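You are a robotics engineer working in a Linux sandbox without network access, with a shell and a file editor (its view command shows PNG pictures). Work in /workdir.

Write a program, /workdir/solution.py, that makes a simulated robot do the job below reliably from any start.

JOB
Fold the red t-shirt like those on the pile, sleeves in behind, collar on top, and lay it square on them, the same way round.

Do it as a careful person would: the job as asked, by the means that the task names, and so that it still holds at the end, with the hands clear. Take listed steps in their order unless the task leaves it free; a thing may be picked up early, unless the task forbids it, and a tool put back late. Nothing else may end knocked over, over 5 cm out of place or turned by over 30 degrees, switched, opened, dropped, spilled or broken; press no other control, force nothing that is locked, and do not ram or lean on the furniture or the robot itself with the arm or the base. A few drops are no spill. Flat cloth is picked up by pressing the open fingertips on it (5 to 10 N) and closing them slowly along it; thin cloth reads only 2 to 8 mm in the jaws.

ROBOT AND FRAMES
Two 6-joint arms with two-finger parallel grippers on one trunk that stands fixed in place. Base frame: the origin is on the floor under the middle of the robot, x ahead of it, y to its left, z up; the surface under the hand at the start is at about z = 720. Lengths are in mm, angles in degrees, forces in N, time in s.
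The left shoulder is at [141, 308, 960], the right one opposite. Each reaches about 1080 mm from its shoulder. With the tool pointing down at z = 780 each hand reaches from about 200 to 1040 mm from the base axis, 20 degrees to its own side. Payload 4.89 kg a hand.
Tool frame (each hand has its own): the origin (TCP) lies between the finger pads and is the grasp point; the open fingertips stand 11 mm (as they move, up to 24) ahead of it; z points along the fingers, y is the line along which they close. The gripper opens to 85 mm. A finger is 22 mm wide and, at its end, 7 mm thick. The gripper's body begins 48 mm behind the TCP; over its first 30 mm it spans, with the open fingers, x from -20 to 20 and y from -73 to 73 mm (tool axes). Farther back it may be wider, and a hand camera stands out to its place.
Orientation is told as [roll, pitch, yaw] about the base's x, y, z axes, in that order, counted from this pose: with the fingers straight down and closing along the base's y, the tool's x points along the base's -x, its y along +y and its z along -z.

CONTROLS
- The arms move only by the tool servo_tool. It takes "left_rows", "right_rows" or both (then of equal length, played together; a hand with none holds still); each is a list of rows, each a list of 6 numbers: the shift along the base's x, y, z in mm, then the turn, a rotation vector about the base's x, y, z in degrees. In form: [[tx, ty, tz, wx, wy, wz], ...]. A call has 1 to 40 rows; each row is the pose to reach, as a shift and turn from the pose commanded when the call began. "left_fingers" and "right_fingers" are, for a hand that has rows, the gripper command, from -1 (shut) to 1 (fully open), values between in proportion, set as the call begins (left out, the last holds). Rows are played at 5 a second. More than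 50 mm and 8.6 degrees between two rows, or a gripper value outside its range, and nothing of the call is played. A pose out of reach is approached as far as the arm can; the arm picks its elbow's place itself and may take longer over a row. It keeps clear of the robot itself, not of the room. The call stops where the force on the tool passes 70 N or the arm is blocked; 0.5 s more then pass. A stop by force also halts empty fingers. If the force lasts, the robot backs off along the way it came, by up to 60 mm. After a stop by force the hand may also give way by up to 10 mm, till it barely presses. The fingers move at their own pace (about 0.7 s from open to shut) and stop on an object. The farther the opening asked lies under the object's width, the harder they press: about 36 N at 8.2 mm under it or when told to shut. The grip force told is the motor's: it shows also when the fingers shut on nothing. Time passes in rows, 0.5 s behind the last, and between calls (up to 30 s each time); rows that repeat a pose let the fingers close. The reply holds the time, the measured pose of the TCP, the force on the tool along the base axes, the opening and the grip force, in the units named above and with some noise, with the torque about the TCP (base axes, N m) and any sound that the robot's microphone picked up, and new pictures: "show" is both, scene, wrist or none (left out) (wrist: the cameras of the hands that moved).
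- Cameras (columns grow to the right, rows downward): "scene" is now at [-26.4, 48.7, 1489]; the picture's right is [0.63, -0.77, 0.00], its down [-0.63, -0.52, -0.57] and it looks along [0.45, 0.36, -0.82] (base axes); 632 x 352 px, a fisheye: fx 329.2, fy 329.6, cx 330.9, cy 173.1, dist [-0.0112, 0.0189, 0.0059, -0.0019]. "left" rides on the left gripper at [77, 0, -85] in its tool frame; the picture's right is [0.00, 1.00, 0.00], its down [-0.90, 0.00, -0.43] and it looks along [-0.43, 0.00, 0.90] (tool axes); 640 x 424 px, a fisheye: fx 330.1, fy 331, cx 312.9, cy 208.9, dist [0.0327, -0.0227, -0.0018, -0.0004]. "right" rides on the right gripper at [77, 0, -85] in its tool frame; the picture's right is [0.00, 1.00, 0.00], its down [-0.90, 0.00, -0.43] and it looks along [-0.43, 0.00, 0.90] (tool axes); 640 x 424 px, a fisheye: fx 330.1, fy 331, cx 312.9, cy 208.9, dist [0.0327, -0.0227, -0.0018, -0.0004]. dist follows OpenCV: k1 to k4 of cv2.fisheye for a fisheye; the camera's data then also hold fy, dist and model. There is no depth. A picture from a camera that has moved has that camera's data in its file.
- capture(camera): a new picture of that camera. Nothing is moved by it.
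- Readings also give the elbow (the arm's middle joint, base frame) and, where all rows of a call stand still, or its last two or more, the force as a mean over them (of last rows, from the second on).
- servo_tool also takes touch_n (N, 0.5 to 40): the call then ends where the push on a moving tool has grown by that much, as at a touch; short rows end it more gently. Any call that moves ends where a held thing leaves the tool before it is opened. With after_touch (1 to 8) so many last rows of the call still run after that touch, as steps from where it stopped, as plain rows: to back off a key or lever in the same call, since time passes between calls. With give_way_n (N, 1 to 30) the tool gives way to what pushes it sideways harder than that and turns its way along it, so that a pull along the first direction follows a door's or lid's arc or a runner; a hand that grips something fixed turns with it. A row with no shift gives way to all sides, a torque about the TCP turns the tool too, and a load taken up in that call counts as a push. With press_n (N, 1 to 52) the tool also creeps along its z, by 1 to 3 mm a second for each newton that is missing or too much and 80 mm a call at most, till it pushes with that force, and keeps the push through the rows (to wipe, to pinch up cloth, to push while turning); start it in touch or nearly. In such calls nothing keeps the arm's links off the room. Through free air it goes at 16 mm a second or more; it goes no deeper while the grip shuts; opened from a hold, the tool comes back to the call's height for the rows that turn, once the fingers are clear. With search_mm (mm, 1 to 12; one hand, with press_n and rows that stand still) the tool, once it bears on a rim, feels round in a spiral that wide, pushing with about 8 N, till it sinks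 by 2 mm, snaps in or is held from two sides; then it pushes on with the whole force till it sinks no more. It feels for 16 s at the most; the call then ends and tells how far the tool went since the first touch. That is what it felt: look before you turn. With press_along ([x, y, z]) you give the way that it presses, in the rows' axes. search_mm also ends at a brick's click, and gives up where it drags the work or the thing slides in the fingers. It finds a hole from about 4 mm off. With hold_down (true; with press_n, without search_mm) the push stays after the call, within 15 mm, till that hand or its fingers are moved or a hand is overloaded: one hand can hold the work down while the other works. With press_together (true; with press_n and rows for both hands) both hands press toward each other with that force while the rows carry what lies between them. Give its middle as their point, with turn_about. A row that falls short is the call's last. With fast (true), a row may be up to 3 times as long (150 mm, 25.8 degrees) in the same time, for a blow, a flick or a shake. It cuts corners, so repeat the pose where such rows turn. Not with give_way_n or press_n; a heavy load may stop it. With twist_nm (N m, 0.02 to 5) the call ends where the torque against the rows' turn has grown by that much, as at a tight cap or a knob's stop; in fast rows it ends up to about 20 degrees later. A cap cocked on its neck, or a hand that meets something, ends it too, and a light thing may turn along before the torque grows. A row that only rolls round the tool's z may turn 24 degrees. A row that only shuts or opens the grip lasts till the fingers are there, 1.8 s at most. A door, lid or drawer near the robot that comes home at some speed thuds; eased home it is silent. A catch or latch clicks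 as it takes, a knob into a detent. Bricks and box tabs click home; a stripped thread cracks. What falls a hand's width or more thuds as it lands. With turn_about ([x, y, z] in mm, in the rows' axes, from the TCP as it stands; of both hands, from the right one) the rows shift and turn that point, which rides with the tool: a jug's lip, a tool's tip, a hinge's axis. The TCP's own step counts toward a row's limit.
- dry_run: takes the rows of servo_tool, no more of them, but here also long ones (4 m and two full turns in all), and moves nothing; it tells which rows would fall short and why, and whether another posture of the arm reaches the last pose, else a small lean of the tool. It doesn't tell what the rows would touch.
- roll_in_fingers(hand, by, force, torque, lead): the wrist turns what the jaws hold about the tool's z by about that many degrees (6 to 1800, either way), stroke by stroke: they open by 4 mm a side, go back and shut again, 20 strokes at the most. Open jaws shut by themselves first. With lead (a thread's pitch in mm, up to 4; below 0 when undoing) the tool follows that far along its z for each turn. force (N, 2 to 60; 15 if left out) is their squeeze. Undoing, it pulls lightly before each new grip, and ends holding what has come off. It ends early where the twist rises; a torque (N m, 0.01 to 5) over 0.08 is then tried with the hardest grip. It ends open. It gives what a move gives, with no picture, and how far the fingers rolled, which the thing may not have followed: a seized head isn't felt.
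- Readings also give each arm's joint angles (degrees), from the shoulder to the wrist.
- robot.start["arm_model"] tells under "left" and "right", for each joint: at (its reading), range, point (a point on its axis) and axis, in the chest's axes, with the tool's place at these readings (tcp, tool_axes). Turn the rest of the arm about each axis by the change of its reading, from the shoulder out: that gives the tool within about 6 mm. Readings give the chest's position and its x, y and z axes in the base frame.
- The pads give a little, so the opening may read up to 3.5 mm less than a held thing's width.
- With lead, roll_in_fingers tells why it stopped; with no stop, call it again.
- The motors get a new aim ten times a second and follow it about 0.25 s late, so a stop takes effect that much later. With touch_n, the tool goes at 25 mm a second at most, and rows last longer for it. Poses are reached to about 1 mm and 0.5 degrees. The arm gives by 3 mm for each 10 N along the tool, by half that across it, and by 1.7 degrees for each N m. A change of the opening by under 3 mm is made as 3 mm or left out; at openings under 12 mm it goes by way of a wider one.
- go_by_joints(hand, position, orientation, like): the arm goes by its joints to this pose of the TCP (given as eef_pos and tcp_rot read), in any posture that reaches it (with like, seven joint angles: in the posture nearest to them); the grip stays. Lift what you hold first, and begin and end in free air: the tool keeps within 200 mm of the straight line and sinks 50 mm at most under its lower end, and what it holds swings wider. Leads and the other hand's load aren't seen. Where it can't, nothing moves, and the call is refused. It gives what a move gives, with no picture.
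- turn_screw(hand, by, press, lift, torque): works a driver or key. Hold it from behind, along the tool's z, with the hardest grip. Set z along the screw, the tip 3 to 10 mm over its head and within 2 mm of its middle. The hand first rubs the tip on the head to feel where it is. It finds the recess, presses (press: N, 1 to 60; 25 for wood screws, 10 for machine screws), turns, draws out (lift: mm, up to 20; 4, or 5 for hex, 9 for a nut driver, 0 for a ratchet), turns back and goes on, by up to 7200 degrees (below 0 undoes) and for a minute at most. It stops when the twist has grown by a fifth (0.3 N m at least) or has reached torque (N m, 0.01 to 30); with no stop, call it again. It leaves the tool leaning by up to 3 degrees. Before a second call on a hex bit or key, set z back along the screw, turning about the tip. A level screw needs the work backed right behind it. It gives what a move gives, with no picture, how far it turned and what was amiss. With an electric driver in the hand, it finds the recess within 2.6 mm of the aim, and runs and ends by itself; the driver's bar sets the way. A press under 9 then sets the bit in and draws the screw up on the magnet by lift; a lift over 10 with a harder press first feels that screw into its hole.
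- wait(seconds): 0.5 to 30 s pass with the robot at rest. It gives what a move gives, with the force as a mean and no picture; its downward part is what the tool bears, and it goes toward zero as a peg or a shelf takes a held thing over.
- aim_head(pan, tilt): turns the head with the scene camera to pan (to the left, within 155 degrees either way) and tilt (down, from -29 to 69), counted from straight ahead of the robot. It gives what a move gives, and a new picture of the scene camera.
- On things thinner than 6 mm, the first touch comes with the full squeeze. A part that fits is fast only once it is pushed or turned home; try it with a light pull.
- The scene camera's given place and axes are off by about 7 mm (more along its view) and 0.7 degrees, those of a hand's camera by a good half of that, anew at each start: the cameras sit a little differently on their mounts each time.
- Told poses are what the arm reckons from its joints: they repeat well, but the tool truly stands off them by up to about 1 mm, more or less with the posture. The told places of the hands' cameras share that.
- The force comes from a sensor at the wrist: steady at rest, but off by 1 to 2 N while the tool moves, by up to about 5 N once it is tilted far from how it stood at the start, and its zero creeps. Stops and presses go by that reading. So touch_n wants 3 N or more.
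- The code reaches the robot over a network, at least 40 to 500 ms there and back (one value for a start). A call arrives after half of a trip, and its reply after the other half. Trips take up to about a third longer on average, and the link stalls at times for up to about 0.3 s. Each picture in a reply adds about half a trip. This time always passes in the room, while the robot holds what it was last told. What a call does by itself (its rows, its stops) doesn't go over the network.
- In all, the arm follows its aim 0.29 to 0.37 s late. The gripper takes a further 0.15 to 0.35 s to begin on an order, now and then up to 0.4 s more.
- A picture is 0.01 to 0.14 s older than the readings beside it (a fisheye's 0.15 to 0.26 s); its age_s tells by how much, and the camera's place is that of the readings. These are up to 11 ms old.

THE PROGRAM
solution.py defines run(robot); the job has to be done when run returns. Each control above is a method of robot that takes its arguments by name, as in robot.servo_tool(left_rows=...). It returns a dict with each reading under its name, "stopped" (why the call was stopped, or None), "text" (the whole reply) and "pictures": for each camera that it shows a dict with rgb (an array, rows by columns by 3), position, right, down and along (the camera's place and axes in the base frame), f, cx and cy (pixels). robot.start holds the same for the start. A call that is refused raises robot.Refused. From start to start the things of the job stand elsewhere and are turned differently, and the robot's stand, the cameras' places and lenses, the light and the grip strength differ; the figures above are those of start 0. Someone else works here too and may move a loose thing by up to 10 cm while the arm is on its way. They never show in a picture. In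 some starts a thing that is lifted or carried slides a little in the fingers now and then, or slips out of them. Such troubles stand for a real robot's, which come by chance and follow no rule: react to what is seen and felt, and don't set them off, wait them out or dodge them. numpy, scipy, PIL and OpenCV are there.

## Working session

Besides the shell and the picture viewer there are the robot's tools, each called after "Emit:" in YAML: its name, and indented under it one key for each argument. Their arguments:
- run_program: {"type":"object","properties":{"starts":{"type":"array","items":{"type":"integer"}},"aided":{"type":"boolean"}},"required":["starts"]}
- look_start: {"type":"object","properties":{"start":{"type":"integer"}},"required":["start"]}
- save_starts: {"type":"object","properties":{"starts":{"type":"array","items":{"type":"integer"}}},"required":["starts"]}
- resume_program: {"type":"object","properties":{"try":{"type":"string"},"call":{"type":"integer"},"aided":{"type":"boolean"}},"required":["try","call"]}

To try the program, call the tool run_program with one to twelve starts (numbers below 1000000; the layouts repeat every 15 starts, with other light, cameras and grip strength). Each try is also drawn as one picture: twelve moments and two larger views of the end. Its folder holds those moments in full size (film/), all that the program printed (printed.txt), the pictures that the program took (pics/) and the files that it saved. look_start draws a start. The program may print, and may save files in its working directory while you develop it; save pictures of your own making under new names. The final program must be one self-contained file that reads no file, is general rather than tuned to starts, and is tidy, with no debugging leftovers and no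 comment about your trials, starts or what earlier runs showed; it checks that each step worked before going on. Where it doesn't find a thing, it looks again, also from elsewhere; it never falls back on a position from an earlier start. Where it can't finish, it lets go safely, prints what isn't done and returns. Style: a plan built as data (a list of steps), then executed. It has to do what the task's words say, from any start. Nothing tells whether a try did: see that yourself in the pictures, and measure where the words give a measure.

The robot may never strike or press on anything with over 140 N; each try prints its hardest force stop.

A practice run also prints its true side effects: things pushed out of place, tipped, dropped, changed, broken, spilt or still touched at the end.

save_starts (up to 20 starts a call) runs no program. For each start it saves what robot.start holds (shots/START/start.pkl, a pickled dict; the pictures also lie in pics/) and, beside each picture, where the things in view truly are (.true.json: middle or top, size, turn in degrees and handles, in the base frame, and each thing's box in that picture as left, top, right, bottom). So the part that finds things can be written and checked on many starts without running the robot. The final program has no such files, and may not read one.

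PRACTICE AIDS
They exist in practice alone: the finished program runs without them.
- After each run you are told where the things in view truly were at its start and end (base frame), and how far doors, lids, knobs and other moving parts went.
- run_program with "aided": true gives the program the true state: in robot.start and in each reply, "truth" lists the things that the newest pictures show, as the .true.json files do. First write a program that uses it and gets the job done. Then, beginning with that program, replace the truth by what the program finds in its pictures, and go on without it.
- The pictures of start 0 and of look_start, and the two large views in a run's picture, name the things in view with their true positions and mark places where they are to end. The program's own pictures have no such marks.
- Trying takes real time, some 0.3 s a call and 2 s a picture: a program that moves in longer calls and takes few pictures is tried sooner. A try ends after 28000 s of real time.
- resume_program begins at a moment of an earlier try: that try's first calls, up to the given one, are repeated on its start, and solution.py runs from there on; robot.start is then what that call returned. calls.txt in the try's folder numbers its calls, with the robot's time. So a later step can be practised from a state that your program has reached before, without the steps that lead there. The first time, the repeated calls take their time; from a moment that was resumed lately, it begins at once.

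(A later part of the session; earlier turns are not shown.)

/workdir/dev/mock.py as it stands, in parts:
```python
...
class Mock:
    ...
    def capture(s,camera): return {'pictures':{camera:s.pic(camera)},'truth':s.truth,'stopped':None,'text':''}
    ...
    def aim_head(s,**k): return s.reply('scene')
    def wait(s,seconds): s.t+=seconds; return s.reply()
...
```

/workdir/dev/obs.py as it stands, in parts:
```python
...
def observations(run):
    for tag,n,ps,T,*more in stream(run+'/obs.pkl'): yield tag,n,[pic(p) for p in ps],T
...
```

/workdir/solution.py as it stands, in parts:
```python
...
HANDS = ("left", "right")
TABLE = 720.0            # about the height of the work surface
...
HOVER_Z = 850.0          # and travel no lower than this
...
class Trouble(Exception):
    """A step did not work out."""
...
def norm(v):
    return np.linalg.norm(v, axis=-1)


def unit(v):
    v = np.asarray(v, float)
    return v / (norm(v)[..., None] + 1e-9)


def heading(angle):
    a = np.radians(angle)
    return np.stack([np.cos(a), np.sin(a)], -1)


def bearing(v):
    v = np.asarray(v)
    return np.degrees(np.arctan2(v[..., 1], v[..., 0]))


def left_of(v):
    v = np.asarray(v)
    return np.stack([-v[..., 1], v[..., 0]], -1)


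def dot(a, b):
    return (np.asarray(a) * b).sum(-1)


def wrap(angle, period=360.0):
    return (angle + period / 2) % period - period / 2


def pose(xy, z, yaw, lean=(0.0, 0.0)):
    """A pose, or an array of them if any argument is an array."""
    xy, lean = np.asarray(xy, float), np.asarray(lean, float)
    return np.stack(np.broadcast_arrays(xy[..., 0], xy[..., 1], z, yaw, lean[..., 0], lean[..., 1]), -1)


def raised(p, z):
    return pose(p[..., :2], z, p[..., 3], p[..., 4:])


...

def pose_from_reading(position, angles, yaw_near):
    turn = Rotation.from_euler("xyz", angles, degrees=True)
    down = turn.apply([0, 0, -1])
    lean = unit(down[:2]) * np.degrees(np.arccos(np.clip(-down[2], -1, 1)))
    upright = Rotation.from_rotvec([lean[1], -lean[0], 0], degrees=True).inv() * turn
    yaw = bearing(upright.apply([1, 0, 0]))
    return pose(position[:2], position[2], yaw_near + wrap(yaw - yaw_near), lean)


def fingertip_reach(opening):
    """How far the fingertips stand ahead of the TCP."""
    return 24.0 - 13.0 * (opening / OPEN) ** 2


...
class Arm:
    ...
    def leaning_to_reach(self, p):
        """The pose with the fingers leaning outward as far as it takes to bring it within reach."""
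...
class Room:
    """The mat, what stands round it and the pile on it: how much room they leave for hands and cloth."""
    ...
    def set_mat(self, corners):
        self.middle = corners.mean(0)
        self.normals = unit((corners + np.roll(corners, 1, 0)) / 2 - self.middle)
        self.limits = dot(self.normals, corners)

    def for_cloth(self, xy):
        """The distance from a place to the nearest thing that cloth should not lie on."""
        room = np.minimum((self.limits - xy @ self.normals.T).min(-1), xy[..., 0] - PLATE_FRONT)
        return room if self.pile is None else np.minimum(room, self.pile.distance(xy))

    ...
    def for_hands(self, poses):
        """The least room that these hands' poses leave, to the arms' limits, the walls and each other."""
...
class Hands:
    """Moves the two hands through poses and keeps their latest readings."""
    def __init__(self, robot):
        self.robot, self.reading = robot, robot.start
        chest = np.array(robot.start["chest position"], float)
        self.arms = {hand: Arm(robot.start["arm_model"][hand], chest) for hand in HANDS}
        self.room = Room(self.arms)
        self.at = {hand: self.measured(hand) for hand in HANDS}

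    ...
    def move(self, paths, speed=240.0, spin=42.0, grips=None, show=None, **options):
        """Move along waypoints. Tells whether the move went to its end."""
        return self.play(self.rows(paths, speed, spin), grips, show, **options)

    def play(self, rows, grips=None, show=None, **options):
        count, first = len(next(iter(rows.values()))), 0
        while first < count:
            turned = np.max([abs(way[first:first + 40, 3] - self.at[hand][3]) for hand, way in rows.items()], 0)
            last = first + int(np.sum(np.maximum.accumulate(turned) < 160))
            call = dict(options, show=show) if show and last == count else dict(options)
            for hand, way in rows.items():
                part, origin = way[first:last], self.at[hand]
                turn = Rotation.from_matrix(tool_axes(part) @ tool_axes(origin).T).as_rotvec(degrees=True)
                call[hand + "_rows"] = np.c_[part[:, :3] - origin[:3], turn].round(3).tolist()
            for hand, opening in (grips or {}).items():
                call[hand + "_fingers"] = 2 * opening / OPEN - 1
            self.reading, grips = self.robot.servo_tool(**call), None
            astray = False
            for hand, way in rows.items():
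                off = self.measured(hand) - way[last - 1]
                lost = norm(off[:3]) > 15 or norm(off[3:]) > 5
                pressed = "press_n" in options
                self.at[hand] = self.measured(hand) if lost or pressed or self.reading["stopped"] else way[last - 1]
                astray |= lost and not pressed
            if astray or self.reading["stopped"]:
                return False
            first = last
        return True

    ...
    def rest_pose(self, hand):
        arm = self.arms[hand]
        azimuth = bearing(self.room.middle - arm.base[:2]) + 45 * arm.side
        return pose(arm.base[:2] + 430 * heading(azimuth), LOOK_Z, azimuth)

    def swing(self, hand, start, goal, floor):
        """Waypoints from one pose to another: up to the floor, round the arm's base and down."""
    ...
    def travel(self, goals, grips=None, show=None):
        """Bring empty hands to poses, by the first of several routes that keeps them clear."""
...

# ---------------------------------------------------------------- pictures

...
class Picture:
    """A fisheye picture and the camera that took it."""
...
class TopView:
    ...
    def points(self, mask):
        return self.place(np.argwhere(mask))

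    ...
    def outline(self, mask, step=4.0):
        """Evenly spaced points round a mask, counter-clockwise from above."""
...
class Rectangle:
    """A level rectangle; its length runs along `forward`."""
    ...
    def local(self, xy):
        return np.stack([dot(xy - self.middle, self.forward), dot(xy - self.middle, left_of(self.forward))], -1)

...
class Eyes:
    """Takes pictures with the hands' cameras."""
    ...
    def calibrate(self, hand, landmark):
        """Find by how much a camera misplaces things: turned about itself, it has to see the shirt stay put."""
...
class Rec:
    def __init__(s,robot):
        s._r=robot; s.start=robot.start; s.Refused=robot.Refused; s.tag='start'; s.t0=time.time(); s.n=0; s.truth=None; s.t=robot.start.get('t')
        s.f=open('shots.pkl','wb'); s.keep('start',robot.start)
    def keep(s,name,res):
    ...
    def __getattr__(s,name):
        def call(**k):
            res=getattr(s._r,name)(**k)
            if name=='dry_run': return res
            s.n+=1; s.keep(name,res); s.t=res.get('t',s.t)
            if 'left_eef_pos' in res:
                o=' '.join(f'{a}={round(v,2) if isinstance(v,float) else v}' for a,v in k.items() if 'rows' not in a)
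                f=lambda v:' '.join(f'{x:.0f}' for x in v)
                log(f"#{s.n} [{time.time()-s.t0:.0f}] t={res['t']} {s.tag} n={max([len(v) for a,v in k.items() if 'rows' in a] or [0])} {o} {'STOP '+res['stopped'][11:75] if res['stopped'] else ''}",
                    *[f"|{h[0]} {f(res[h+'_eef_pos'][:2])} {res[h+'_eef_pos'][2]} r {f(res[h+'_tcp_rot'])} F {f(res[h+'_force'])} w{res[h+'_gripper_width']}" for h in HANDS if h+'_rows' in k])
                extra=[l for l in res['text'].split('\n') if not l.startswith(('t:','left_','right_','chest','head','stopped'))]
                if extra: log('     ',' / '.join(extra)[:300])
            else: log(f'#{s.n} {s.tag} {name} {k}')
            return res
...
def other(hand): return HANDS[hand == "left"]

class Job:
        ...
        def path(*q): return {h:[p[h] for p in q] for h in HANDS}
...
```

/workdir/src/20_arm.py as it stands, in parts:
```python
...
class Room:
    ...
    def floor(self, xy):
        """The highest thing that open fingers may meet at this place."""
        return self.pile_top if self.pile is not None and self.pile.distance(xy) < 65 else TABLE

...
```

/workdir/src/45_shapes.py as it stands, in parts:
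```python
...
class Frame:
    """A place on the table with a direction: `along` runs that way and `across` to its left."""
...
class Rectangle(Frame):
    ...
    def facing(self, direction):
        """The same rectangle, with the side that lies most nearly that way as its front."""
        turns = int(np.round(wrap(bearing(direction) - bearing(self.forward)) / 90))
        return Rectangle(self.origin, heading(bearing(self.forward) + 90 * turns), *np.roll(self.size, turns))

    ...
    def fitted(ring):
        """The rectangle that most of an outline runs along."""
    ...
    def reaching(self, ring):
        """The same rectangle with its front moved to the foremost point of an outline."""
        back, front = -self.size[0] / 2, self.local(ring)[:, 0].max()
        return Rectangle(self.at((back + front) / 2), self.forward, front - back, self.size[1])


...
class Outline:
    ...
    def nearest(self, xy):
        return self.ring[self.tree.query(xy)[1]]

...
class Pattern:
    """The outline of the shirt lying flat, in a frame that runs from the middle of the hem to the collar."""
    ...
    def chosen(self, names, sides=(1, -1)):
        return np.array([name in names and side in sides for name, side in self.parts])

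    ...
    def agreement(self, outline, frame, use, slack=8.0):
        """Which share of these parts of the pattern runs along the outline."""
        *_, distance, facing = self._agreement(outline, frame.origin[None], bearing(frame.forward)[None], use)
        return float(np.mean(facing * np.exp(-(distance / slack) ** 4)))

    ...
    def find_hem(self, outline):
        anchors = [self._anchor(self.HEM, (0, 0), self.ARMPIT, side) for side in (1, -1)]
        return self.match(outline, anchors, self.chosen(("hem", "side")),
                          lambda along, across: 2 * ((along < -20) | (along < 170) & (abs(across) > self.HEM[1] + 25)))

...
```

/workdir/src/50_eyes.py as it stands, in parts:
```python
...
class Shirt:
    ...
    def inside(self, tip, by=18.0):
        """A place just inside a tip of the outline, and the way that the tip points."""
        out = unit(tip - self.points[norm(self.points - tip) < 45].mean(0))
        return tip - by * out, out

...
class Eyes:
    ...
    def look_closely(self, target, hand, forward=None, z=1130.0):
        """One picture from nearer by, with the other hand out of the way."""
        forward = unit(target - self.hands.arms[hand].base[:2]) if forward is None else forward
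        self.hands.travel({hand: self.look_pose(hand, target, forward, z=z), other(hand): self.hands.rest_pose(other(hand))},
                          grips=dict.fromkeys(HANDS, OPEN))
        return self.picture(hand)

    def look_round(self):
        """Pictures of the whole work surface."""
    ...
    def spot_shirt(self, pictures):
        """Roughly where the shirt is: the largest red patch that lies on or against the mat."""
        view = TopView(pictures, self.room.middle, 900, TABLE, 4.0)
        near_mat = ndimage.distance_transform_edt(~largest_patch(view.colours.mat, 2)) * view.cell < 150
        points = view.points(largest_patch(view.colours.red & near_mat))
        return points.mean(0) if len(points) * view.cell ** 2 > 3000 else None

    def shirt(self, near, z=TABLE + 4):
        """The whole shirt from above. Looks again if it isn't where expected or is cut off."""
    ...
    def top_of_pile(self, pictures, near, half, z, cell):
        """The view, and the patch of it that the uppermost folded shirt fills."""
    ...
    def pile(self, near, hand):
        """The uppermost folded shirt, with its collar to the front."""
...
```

View /workdir/view/a.png

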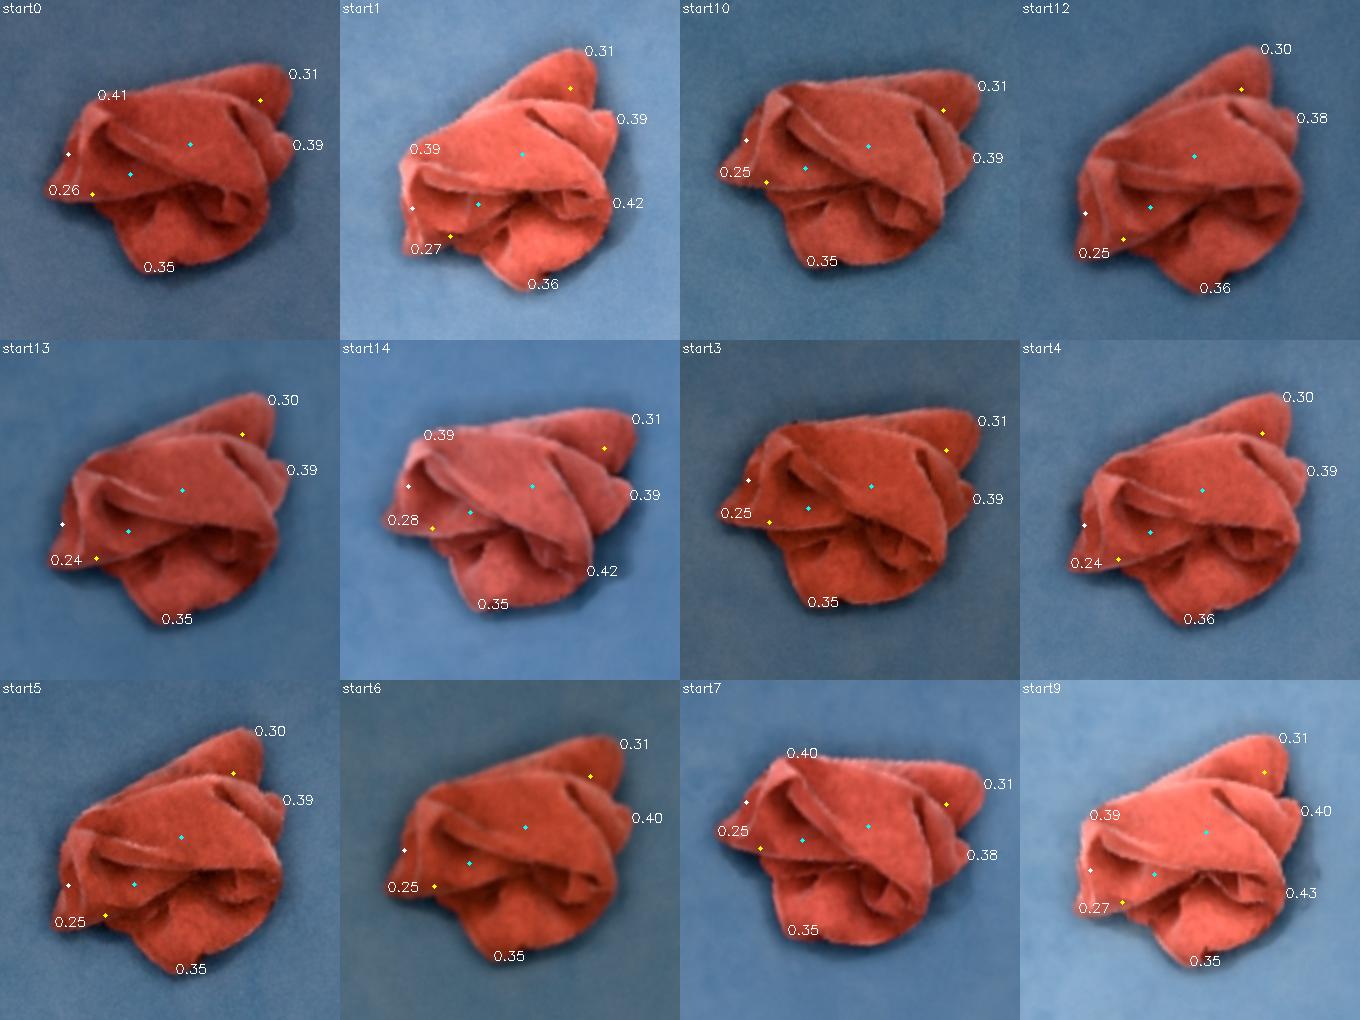

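```bash
cd /workdir && cat > src/60_handling.py <<'EOF'


# ---------------------------------------------------------------- handling cloth

class Handling:
    """Pinches cloth up, drapes it and lets go of it."""

    PINCH = 40.0     # the opening at which the fingers are set on cloth
    TIPS = 24.0      # how far shut fingertips stand under the TCP

    def __init__(self, hands):
        self.hands, self.room, self.arms = hands, hands.room, hands.arms

    def either_way(self, hand, path):
        """A path as it is for the two ways round that a hand can hold the same thing."""
        azimuth = self.arms[hand].azimuth(path[0, :2])
        nearer = azimuth + wrap(path[0, 3] - azimuth, 180)
        return [path + [0, 0, 0, yaw - path[0, 3], 0, 0] for yaw in (nearer, nearer - np.copysign(180, nearer - azimuth))]

    def share_out(self, *paths):
        """Give each path to the hand, and the way round, that leaves the most room. Gives that room too."""
        best = None
        for hands in itertools.permutations(HANDS, len(paths)):
            for ways in itertools.product(*map(self.either_way, hands, paths)):
                given = {hand: self.arms[hand].leaning_to_reach(way) for hand, way in zip(hands, ways)}
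                room = self.room.for_hands(given).min()
                awkward = sum(0.03 * abs(way[0, 3] - self.arms[hand].azimuth(way[0, :2])) + 0.002 * norm(way[0, :2] - self.arms[hand].base[:2])
                              + 1.5 * norm(given[hand][0, 4:] - way[0, 4:]) for hand, way in zip(hands, ways))
                if best is None or min(room, 35) - awkward > best[0]:
                    best = min(room, 35) - awkward, given, room
        return best[1:]

    def pinch(self, poses, shirt, opening=PINCH):
        """Press the open fingertips on the cloth and shut them. Gives what each pair of jaws reads."""
        hands = self.hands
        floors = {hand: self.room.floor(p[:2]) + fingertip_reach(opening) for hand, p in poses.items()}
        hands.travel({hand: raised(poses[hand], floors[hand] + 70) if hand in poses else hands.rest_pose(hand) for hand in HANDS},
                     grips=dict.fromkeys(poses, opening))
        self.check_unmoved(poses, shirt)
        hands.move({hand: [raised(p, floors[hand] + 24)] for hand, p in poses.items()})
        lowest = TABLE + fingertip_reach(opening)
        for hand, p in poses.items():
            hands.move({hand: [raised(p, lowest - 4)]}, speed=25, touch_n=6)
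        hands.move({hand: [raised(hands.at[hand], max(hands.at[hand][2], lowest + 3))] for hand in poses},
                   grips=dict.fromkeys(poses, 0.0))
        if hands.reading["stopped"]:
            hands.grip(dict.fromkeys(poses, 0.0))
        held = {hand: hands.opening(hand) for hand in poses}
        if min(held.values()) < 1.0:
            raise Trouble("the fingers shut on nothing")
        return held

    def check_unmoved(self, poses, shirt):
        pass

    def carry(self, paths, speed=220.0, **options):
        if self.room.for_hands({hand: np.array(path) for hand, path in paths.items()}).min() < -25:
            raise Trouble("there is no room for this move")
        if not self.hands.move(paths, speed, **options):
            raise Trouble("a move with the shirt was stopped")

    def let_go(self, directions, opening=45.0, sweep=40.0):
        """Open the fingers and brush them out over the edge that they held, which flattens it."""
        paths = {}
        for hand, direction in directions.items():
            at = self.hands.at[hand]
            out = at + np.r_[sweep * direction, 0, 0, 0, 0]
            paths[hand] = [at] * 4 + [out, raised(out, out[2] + 90)]
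        self.hands.move(paths, speed=160, grips=dict.fromkeys(paths, opening))

    def lay_out(self, shirt, tip):
        """Lift the shirt by one tip and draw it out on the mat. Gives the way that it was drawn."""
        room, (grip, out) = self.room, shirt.inside(tip, 20)
        end, angle = room.places()
        way = heading(angle)
        cloth = np.min([room.for_cloth(end - back * way) - wide
                        for back, wide in ((0, 60), (150, 120), (300, 140), (450, 120), (580, 50))], 0)
        end, angle, way, cloth = (part[cloth > min(cloth.max() - 30, -10)] for part in (end, angle, way, cloth))
        best = None
        for hand, arm in self.arms.items():
            yaw = arm.azimuth(end) + wrap(angle - arm.azimuth(end), 180)
            last, high = pose(end, TABLE + 32, yaw), arm.leaning_to_reach(pose(end - 540 * way, TABLE + 540, yaw))
            tail = end - 430 * way
            rooms = np.min([cloth, room.for_hands({hand: last}), room.for_hands({hand: high}) + 30,
                            room.for_hands({other(hand): pose(tail, TABLE + 24, self.arms[other(hand)].azimuth(tail))})], 0)
            for (first,) in self.either_way(hand, pose([grip], TABLE + 24, bearing(out))):
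                first = arm.leaning_to_reach(first)
                score = (np.minimum(rooms, min(room.for_hands({hand: first}), 40)) - 0.02 * norm(high[:, :2] - grip)
                         - 0.03 * abs(yaw - first[3]) - 0.1 * norm(high[:, 4:]) - 2 * norm(first[4:]))
                i = np.argmax(score)
                if best is None or score[i] > best[0]:
                    best = score[i], hand, first, high[i], last[i], way[i]
        _, hand, first, high, last, way = best
        if room.for_hands({hand: first}) < -10:
            raise Trouble("no hand gets at this tip")
        self.pinch({hand: first}, shirt, 45)
        low = last + np.r_[-70 * way, 18, 0, 0, 0]
        down = self.arms[hand].leaning_to_reach(high + np.outer(np.linspace(0, 1, 5)[1:], low - high))
        self.carry({hand: np.vstack([self.hands.swing(hand, raised(self.hands.at[hand], 900), high, 0), high, high, down, last])}, 240)
        self.let_go({hand: way})
        return Frame(last[:2], -way)

    def spread(self, shirt, grips, span, drop, flip=None, wanted=None):
        """Lift the shirt by two places, pull it taut between them and draw it out on the mat.

        `span` is about how far apart they will be and `drop` how far the shirt hangs. `flip` says whether
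        it is to be turned over, and `wanted` rates frames in which it could come to lie. Gives that frame.
        """
        hands, room = self.hands, self.room
        given, clear = self.share_out(*[pose([xy], TABLE + 24, yaw) for xy, yaw in grips])
        if clear < -5:
            raise Trouble("the hands don't get at both places")
        first = {hand: given[hand][0] for hand in HANDS}
        between = first["left"][:2] - first["right"][:2]
        start, line, gap = first["right"][:2] + between / 2, bearing(between), norm(between)
        line = 90 + wrap(line - 90)

        def pair(middle, z, angle, width):
            return {hand: arm.leaning_to_reach(pose(middle + arm.side * width / 2 * heading(angle), z, first[hand][3] + angle - line))
                    for hand, arm in self.arms.items()}

        def through(*pairs):
            return {hand: [poses[hand] for poses in pairs] for hand in HANDS}

        run, top = drop + 70, TABLE + drop + 60
        lying = np.sign(dot(shirt.points.mean(0) - start, heading(line - 90)))
        best = None
        for sense in (1, -1) if flip is None else (lying if flip else -lying,):
            end, angle = room.places()
            end, angle = end[abs(angle - 90) < 100], angle[abs(angle - 90) < 100]
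            frame = Frame(end, -sense * heading(angle - 90))
            cloth = np.min([room.for_cloth(frame.at(back, wide * side)) for side in (-1, 0, 1)
                            for back, wide in ((0, span / 2), (drop / 3, 200), (drop * 0.7, 250), (drop, 200), (run, 130))], 0)
            keep = cloth > min(cloth.max() - 30, 0)
            frame, angle, cloth = Frame(end[keep], frame.forward[keep]), angle[keep], cloth[keep]
            low, high = pair(frame.at(-40), TABLE + 24, angle, span), pair(frame.at(run), top, angle, span)
            rooms = [cloth, room.for_hands(low), room.for_hands(high) + 30, room.for_hands(pair(frame.at(run), top, angle, gap)) + 30]
            if wanted:
                rooms.append(wanted(frame))
            score = (np.minimum(np.min(rooms, 0), 40) - 0.03 * abs(angle - 90) - 0.02 * abs(angle - line) - 0.01 * norm(frame.at(run) - start)
                     - sum(0.1 * norm(high[hand][:, 4:]) + 2 * norm(low[hand][:, 4:]) for hand in HANDS))
            i = np.argmax(score)
            if best is None or score[i] > best[0]:
                best = score[i], Frame(frame.origin[i], frame.forward[i]), angle[i]
        _, frame, angle = best

        self.pinch(first, shirt)
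        above, width = frame.at(run), gap - 10
        self.carry(through(pair(start, HOVER_Z, line, width),
                           *[pair(start + (above - start) * share, np.interp(share, (0, 0.7), (HOVER_Z, top)), line + (angle - line) * share, width)
                             for share in (0.25, 0.5, 0.75, 1.0)]), 240)
        hands.move({hand: [hands.at[hand] + np.r_[arm.side * heading(angle) * max(span + 50 - width, 30) / 2, 0, 0, 0, 0]]
                    for hand, arm in self.arms.items()}, speed=50, touch_n=3.5)
        width = norm(hands.at["left"][:2] - hands.at["right"][:2]) - 16
        self.carry(through(*[pair(frame.at(run + (60 - run) * share), top + (TABLE + 50 - top) * share, angle, width)
                             for share in (0, 0.25, 0.5, 0.75, 1.0)], pair(frame.origin, TABLE + 30, angle, width)))
        self.let_go(dict.fromkeys(HANDS, -frame.forward))
        return frame, width

    def turn_over(self, shirt, grips, ends, heights, resting, tilt=25.0):
        """Fold: carry pinched places in arcs of these heights to their ends, which lie this high over the mat."""
        share = np.linspace(0, 1, 11)[:, None]
        paths = []
        for grip, end, height in zip(grips, ends, heights):
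            way = unit(end - grip)
            xy = grip + (end - grip) * (1 - np.cos(np.pi * share)) / 2
            z = TABLE + self.TIPS + 3 + (resting - 3) * share + (height - resting / 2) * np.sin(np.pi * share)
            lean = -way * tilt * np.clip(2 * share - 1, 0, 1)
            tips = self.TIPS * np.c_[np.sin(np.radians(lean)), 1 - np.cos(np.radians(norm(lean)))]
            paths.append(pose(xy - tips[:, :2], z[:, 0] - tips[:, 2], bearing(way) + 90, lean))
        given, clear = self.share_out(*paths)
        if clear < -5:
            raise Trouble("the hands don't get at this fold")
        self.pinch({hand: path[0] for hand, path in given.items()}, shirt)
        self.carry({hand: path[1:] for hand, path in given.items()}, 140)
        self.let_go({hand: unit(path[-1, :2] - path[0, :2]) for hand, path in given.items()}, sweep=30)
EOF
cat > src/70_job.py <<'EOF'


# ---------------------------------------------------------------- the job

class Job:
    def __init__(self, robot):
        self.hands = Hands(robot)
        self.room, self.eyes, self.handling = self.hands.room, Eyes(self.hands), Handling(self.hands)
        self.pattern = Pattern()
        self.shirt = self.frame = None
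        self.tried = 0

    def look(self, near=None, z=TABLE + 4):
        self.shirt = self.eyes.shirt(self.shirt.middle if near is None else near, z)

    def survey(self):
        hands, eyes, room = self.hands, self.eyes, self.room
        start = hands.robot.start["pictures"]
        pictures = [Picture(start[hand], hands.at[hand]) for hand in HANDS] + [Picture(start["scene"])]
        near = eyes.spot_shirt(pictures)
        if near is not None:
            room.middle = near
        hands.move({hand: [hands.arms[hand].leaning_to_reach(raised(hands.at[hand], 1150))] for hand in HANDS})
        pictures = eyes.look_round()
        room.set_mat(eyes.mat(pictures))
        near = eyes.spot_shirt(pictures)
        near = room.middle if near is None else near
        for hand in HANDS:
            eyes.calibrate(hand, near)
        view, patch = eyes.top_of_pile(pictures, room.middle, 800, TABLE + 35, 4.0)
        room.pile_top = TABLE + 42
        self.find_pile(view.points(patch).mean(0))
        self.look(near)

    def nearest_hand(self, xy):
        return min(HANDS, key=lambda hand: norm(self.hands.arms[hand].base[:2] - xy))

    def find_pile(self, near):
        self.room.pile = self.eyes.pile(near, self.nearest_hand(near))

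    def folding_room(self, frame):
        """How much room the hands will have for folding a shirt that lies in this frame."""
        rooms = []
        for first, second, turn in [((20, 140 * side), (280, 210 * side), 0) for side in (1, -1)] \
                + [((along, 72), (along, -72), 90) for along in (20, 400)]:
            options = []
            for hands in (HANDS, HANDS[::-1]):
                places = frame.at(*first), frame.at(*second)
                options.append(self.room.for_hands({hand: pose(xy, TABLE + 24, self.hands.arms[hand].azimuth(xy) + wrap(
                    bearing(facing - xy) - self.hands.arms[hand].azimuth(xy))) for hand, xy, facing in zip(hands, places, places[::-1])}))
            rooms.append(np.max(options, 0) + 15)
        return np.min(rooms, 0)

    def hold_by_hem(self, frame):
        corners = [self.shirt.outline.nearest(frame.at(-10, side * (Pattern.HEM[1] + 10))) for side in (1, -1)]
        grips = [(corner + 19 * frame.forward - 17 * side * left_of(frame.forward), bearing(frame.forward) + 90)
                 for corner, side in zip(corners, (1, -1))]
        frame, _ = self.handling.spread(self.shirt, grips, 290, 440, flip=self.shirt.print_area > 150, wanted=self.folding_room)
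        self.look(frame.at(200))

    def side_edge(self, side, start, end):
        along, across = self.frame.local(self.shirt.outline.ring).T
        return np.median(side * across[(along > start) & (along < end) & (side * across > 40)])

    def fold_side(self, side, edge, resting):
        frame, ring = self.frame, self.shirt.outline.ring
        along, across = frame.local(ring).T
        hem = np.median(along[(along < 60) & (abs(side * across - 125) < 15)])
        cuff = frame.local(self.shirt.outline.nearest(frame.at(*((Pattern.CUFF + Pattern.TIP) / 2 * (1, side)))))
        grips = np.array([(hem + 17, self.side_edge(side, 30, 70) - 19), (cuff[0] + 8, side * cuff[1] - 20)])
        ends = np.c_[grips[:, 0], 2 * edge - grips[:, 1] + VAR['side_allow']]
        self.handling.turn_over(self.shirt, frame.at(*(grips * (1, side)).T), frame.at(*(ends * (1, side)).T),
                                VAR['side_h'] * (grips[:, 1] - edge), resting, VAR['tilt'])
        self.look(z=TABLE + 7)

    def fold_across(self):
        frame, ring = self.frame, self.shirt.outline.ring
        along, across = frame.local(ring).T
        hem, collar = np.median(along[(along < 60) & (abs(across) < 70)]), along.max()
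        if VAR['hem_over']:
            sides = [side * (self.side_edge(side, hem + 25, hem + 70) - 20) for side in (1, -1)]
            grips = frame.at(hem + 19, sides)
            middle = (self.side_edge(1, collar - 110, collar - 50) - self.side_edge(-1, collar - 110, collar - 50)) / 2
            ends = frame.at(collar - 16 - 19 - VAR['cross_allow'], middle + sides - np.mean(sides))
        else:
            sides = [side * (self.side_edge(side, collar - 90, collar - 45) - 20) for side in (1, -1)]
            tops = np.array([along[abs(across - side) < 6].max() for side in sides])
            grips = frame.at(tops - 19, sides)
            middle = (self.side_edge(1, hem + 25, hem + 70) - self.side_edge(-1, hem + 25, hem + 70)) / 2
            ends = frame.at(hem - 16 + collar - tops + 19 + VAR['cross_allow'], middle + sides - np.mean(sides))
        self.handling.turn_over(self.shirt, grips, ends, [VAR['cross_h']] * 2, 26, VAR['tilt'])
        self.look(frame.at(320 if VAR['hem_over'] else 100), z=TABLE + 12)
        ring = self.shirt.outline.ring
        self.packet = Rectangle.fitted(ring).facing(frame.forward * (1 if VAR['hem_over'] else -1)).reaching(ring)

    def drape(self, packet, goal, top, flip, two, tilt=28.0):
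        handling, hands = self.handling, self.hands
        length, half = packet.size[0], packet.size[1] / 2 - 22
        inset, opening = VAR['inset'], VAR['opening']
        hang = length - inset - 8
        paths = []
        for across in ((half, -half) if two else (0.0,)):
            grip, yaw = packet.at(inset - length / 2, across), bearing(packet.forward) + 90
            high = top + 24 + hang + 5
            turn = wrap(bearing(goal.forward) - bearing(packet.forward) + 180 * flip)
            way = [pose(grip, TABLE + 24, yaw), pose(grip + 15 * packet.forward, TABLE + 80, yaw),
                   pose(grip + 90 * packet.forward, TABLE + 24 + hang * 0.8, yaw)]
            start, stop = packet.at(inset - length / 2 + 150), goal.at(goal.size[0] / 2 + 15)
            for share in np.linspace(0, 1, 6):
                frame = Frame(start + (stop - start) * share, heading(bearing(packet.forward) + turn * share))
                way.append(pose(frame.at(0, across), high + 15, yaw + turn * share))
            way.append(way[-1])
            across *= -1 if flip else 1
            last = goal.size[0] / 2 - length + inset + VAR['end_allow']
            for share in np.linspace(0, 1, 7)[1:]:
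                lean = tilt * share * goal.forward
                along = goal.size[0] / 2 + 15 + (last - goal.size[0] / 2 - 15) * (share + 0.06 * np.sin(np.pi * share))
                tips = 24 * np.sin(np.radians(lean))
                way.append(pose(goal.at(along, across) - tips, top + 15 + 24 * np.cos(np.radians(tilt * share)) + (hang - 15) * (1 - share), yaw + turn, lean))
            paths.append(np.array(way))
        given, clear = handling.share_out(*paths)
        log('drape room', clear)
        if clear < -5:
            raise Trouble("the hands don't get at the pile")
        handling.pinch({hand: path[0] for hand, path in given.items()}, self.shirt, opening)
        handling.carry({hand: path[1:10] for hand, path in given.items()}, 150, spin=35, show='scene')
        handling.carry({hand: path[10:] for hand, path in given.items()}, 120, show='scene')
        handling.let_go({hand: -goal.forward for hand in given}, opening=60, sweep=45)
EOF
cat > dev/rec.py <<'EOF'

# ======== practice only
import pickle, time, sys, traceback
_log=open('log.txt','w'); _obs=open('obs.pkl','wb'); np.set_printoptions(precision=1,suppress=True,linewidth=200)
def log(*a): print(*a,file=_log,flush=True)
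class Rec:
    def __init__(s,robot):
        global REC; REC=s
        s._r=robot; s.start=robot.start; s.Refused=robot.Refused; s.tag='start'; s.t0=time.time(); s.n=0; s.truth=None; s.t=robot.start.get('t'); s.all={}
        s.f=open('shots.pkl','wb'); s.keep('start',robot.start)
    def keep(s,name,res):
        for t in res.get('truth') or []:
            s.all[t['name']]=t
            if 'red' in t['name']: s.truth=t
        if res.get('pictures'): pickle.dump((s.n,s.tag,res),s.f); s.f.flush()
    def __getattr__(s,name):
        def call(**k):
            res=getattr(s._r,name)(**k)
            if name=='dry_run': return res
            s.n+=1; s.keep(name,res); s.t=res.get('t',s.t)
            if 'left_eef_pos' in res:
                o=' '.join(f'{a}={round(v,2) if isinstance(v,float) else v}' for a,v in k.items() if 'rows' not in a and a!='fast').replace('_fingers','')
                f=lambda v:' '.join(f'{x:.0f}' for x in v)
                st=res['stopped'] or ''
                log(f"#{s.n} [{time.time()-s.t0:.0f}] t={res['t']} n={max([len(v) for a,v in k.items() if 'rows' in a] or [0])} {o} {'touch' if 'as much as' in st else 'STOP '+st[:200] if st else ''}",
                    *[f"|{h[0]} {f(res[h+'_eef_pos'][:2])} {res[h+'_eef_pos'][2]} r {f(res[h+'_tcp_rot'])} F {f(res[h+'_force'])} w{res[h+'_gripper_width']}" for h in HANDS if h+'_rows' in k])
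                extra=[l for l in res['text'].split('\n') if not l.startswith(('t:','left_','right_','chest','head','stopped')) and 'joints allow' not in l and l.strip() and 'picture' not in l]
                if extra: log('     ',' / '.join(extra)[:300])
            return res
        return call
_LAST=[]
def _keep(cls):
    init=cls.__init__
    def f(s,pictures,*a): init(s,pictures,*a); s.pictures=pictures
    cls.__init__=f
_keep(TopView)
def _trace(cls,name):
    f=getattr(cls,name)
    def g(s,*a,**k):
        REC.tag=name; log('>>',name,*[x for x in a if isinstance(x,(int,float,str))],{q:v for q,v in k.items() if isinstance(v,(int,float,str,np.bool_))} or '')
        try: return f(s,*a,**k)
        except Trouble as e: log('!! trouble in',name,e); raise
    setattr(cls,name,g)
def _looked(f):
    def g(s,*a,**k):
        r=f(s,*a,**k); sh=s.shirt; T=REC.truth
        log('OBS',REC.tag,REC.n,sh.middle,'area',sh.area,'print',sh.print_area,{k:v for k,v in (T or {}).items() if k not in('name','corners','box')})
        pickle.dump((REC.tag,REC.n,[vars(p) for p in sh.view.pictures],T),_obs); _obs.flush()
        log('CTX',REC.n,dict(at=s.hands.at['left'][:3].round().tolist(),error={h:v.round(2).tolist() for h,v in s.eyes.error.items()},mat=[*s.room.mat.origin.round(1).tolist(),round(float(bearing(s.room.mat.forward)),2),*s.room.mat.size.round().tolist()],pile=[*s.room.pile.origin.round(1).tolist(),round(float(bearing(s.room.pile.forward)),2),*s.room.pile.size.round(1).tolist()],near=sh.middle.round().tolist()))
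        return r
    return g
Job.look=_looked(Job.look)
for _n in [n for n in vars(Job) if n.startswith(('hold_','fold_','drape','survey','draw_','stack','tidy_','pull_','lay_'))]: _trace(Job,_n)
def resumed(robot):
    """a Job for a resumed try, from the embedded context"""
    now=robot.wait(seconds=0.5); c=min(CTX,key=lambda c:norm(np.array(c['at'])-now['left_eef_pos'])); log('context',c)
    robot.start=dict(now,arm_model=ARM_MODEL,pictures={h:{'position':np.zeros(3)} for h in HANDS}); robot.start['chest position']=[0,0,960.]
    J=Job(robot); J.eyes.mount={h:np.array([77.,0,-85]) for h in HANDS}; J.eyes.error={h:np.array(v) for h,v in c['error'].items()}
    R=lambda q:Rectangle(q[:2],heading(q[2]),*q[3:]); J.room.set_mat(R(c['mat'])); J.room.pile=R(c['pile']); J.room.pile_top=762.
    return J,c
EOF
cat > dev/x1.py <<'EOF'
VAR=dict(side_allow=8,side_h=0.8,tilt=25,hem_over=True,cross_allow=0,cross_h=130,inset=22,opening=60,end_allow=8,two=False)
def run(robot):
    robot=Rec(robot); J,c=resumed(robot); VAR.update(c['var']); robot.aim_head(pan=0,tilt=48)
    try: log('file',len(open('/workdir/dev/x1.py').read()))
    except Exception as e: log('file',e)
    P=Handling.pinch
    def pinch(s,poses,*a):
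        r=P(s,poses,*a)
        for h in poses: robot.capture(camera=h)
        return r
    Handling.pinch=pinch
    def unmoved(s,poses,shirt):
        for h in poses: robot.capture(camera=h)
    Handling.check_unmoved=unmoved
    J.look(np.array(c['near']))
    for i in range(2):
        f,sc=J.pattern.find_hem(J.shirt.outline); log('hem',sc)
        if i and J.shirt.print_area<150: break
        J.hold_by_hem(f)
    J.frame,sc=J.pattern.find_hem(J.shirt.outline)
    log('flat',sc,[J.pattern.agreement(J.shirt.outline,J.frame,J.pattern.chosen((n,),(s,))) for n in('cuff','shoulder','neck') for s in(1,-1)])
    J.fold_side(1,92,14); J.fold_side(-1,92,18); J.fold_across(); log('packet',J.packet.size)
    J.find_pile(J.room.pile.origin); log('pile',J.room.pile.origin,J.room.pile.size,robot.all)
    J.drape(J.packet,J.room.pile,762,VAR['hem_over'],VAR['two'])
    J.look(J.room.pile.origin,z=775); J.eyes.look_closely(J.room.pile.origin,'right',z=1000); print('done',robot.t)
EOF
cat > dev/build.py <<'EOF'
"""build.py [dev file] [run:call[:var]]... : solution.py = src (+ recorder + dev file + resume contexts)"""
import sys,glob,re,pickle,ast,numpy as np
src=''.join(open(f).read() for f in sorted(glob.glob('/workdir/src/*.py')))
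if len(sys.argv)>1:
    src+=open('/workdir/dev/rec.py').read(); ctx=[]
    for a in sys.argv[2:]:
        run,call,*var=a.split(':'); L=open(f'/workdir/runs/{run}/log.txt').read(); call=int(call)
        m=re.search(rf'^CTX {call} (.*)',L,re.M)
        if m: c=ast.literal_eval(m.group(1))
        else:
            sys.path.insert(0,'/workdir/dev'); from sv import *
            allp=[q for q in pictures('/workdir/runs/'+run) if q[0]<30]; E=Eyes.__new__(Eyes); E.room=Room({}); M=E.mat([q[3] for q in allp if q[1]=='start' and q[0]>0][:6])
            t=[t for q in allp for t in q[4].get('truth',[]) if 'teal' in t['name']][0]
            err=eval(re.search(r'^cal (.*)',L,re.M).group(1),{'array':list}); T=[o[3] for o in observations('/workdir/runs/'+run) if o[1]==call][0]
            at=[float(x) for x in re.search(rf'^#{call-2} .*\|l (\S+) (\S+) (\S+)',L,re.M).groups()]
            c=dict(at=at,error=err,mat=[*M.origin.round().tolist(),float(bearing(M.forward)),*M.size.round().tolist()],pile=[*t['centre'][:2],t['yaw']+90,216,175],near=T['centre'][:2])
        c['var']=eval(f'dict({":".join(var)})'); ctx.append(c)
    S=pickle.load(open('/workdir/shots/0/start.pkl','rb'))
    src+=f"\nCTX={ctx!r}\nARM_MODEL={S['arm_model']!r}\n"+open(sys.argv[1]).read()
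open('/workdir/solution.py','w').write(src)
EOF
python3 dev/build.py dev/x1.py 005_start13:72 005_start1:73:hem_over=False,cross_h=80 005_start9:89:two=True 005_start6:72:two=True,hem_over=False,cross_h=80; grep -n "^CTX=" solution.py | cut -c1-1500; grep -n "^ARM" solution.py | cut -c1-300; sed -n 68,75p runs/005_start13/calls.txt | cut -c1-150
```

```text
1139:CTX=[{'at': [648.0, 204.0, 1220.1], 'error': {'left': [-1.45121722, 0.68171159], 'right': [4.35886104, 0.02655998]}, 'mat': [591.0, 42.0, 89.86949721791152, 1196.0, 797.0], 'pile': [605.0, -297.0, 24.0, 216, 175], 'near': [776.0, 111.0], 'var': {}}, {'at': [633.0, 170.0, 1219.9], 'error': {'left': [-1.35538013, -1.72994323], 'right': [4.10388519, -6.79239718]}, 'mat': [589.0, -13.0, 0.5135684174349869, 792.0, 1198.0], 'pile': [580.0, -341.0, -6.0, 216, 175], 'near': [761.0, 71.0], 'var': {'hem_over': False, 'cross_h': 80}}, {'at': [519.0, 243.0, 1219.9], 'error': {'left': [1.36744955, 0.13104249], 'right': [3.58483055, -7.58460159]}, 'mat': [645.0, -8.0, 89.70582290459971, 1204.0, 802.0], 'pile': [692.0, -231.0, 10.0, 216, 175], 'near': [710.0, 165.0], 'var': {'two': True}}, {'at': [606.0, 290.0, 1219.8], 'error': {'left': [3.94874959, 1.46621456], 'right': [4.2564589, 2.89935225]}, 'mat': [596.0, 95.0, 89.98694938391641, 1196.0, 792.0], 'pile': [719.0, -170.0, -15.0, 216, 175], 'near': [733.0, 222.0], 'var': {'two': True, 'hem_over': False, 'cross_h': 80}}]
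1140:ARM_MODEL={'left': {'at': [-35.72, -5.08, 0.0, 119.76, 114.74, 90.03, -35.73], 'range': [[-170.0, 170.0], [-95.0, 112.0], [0.0, 0.0], [2.0, 164.0], [-66.0, 273.0], [-170.0, 170.0], [-175.0, 175.0]], 'point': [[60.0, 420.0, 0.0], [140.6, 308.0, 0.0], [140.6, 308.0, 0.0], [33.5, 392.3, 423.3], [3
68 136.6 s servo_tool
69 140.6 s servo_tool
70 140.8 s capture
71 141.0 s capture
72 142.7 s servo_tool
73 142.8 s capture
74 143.0 s capture
75 147.6 s servo_tool
```

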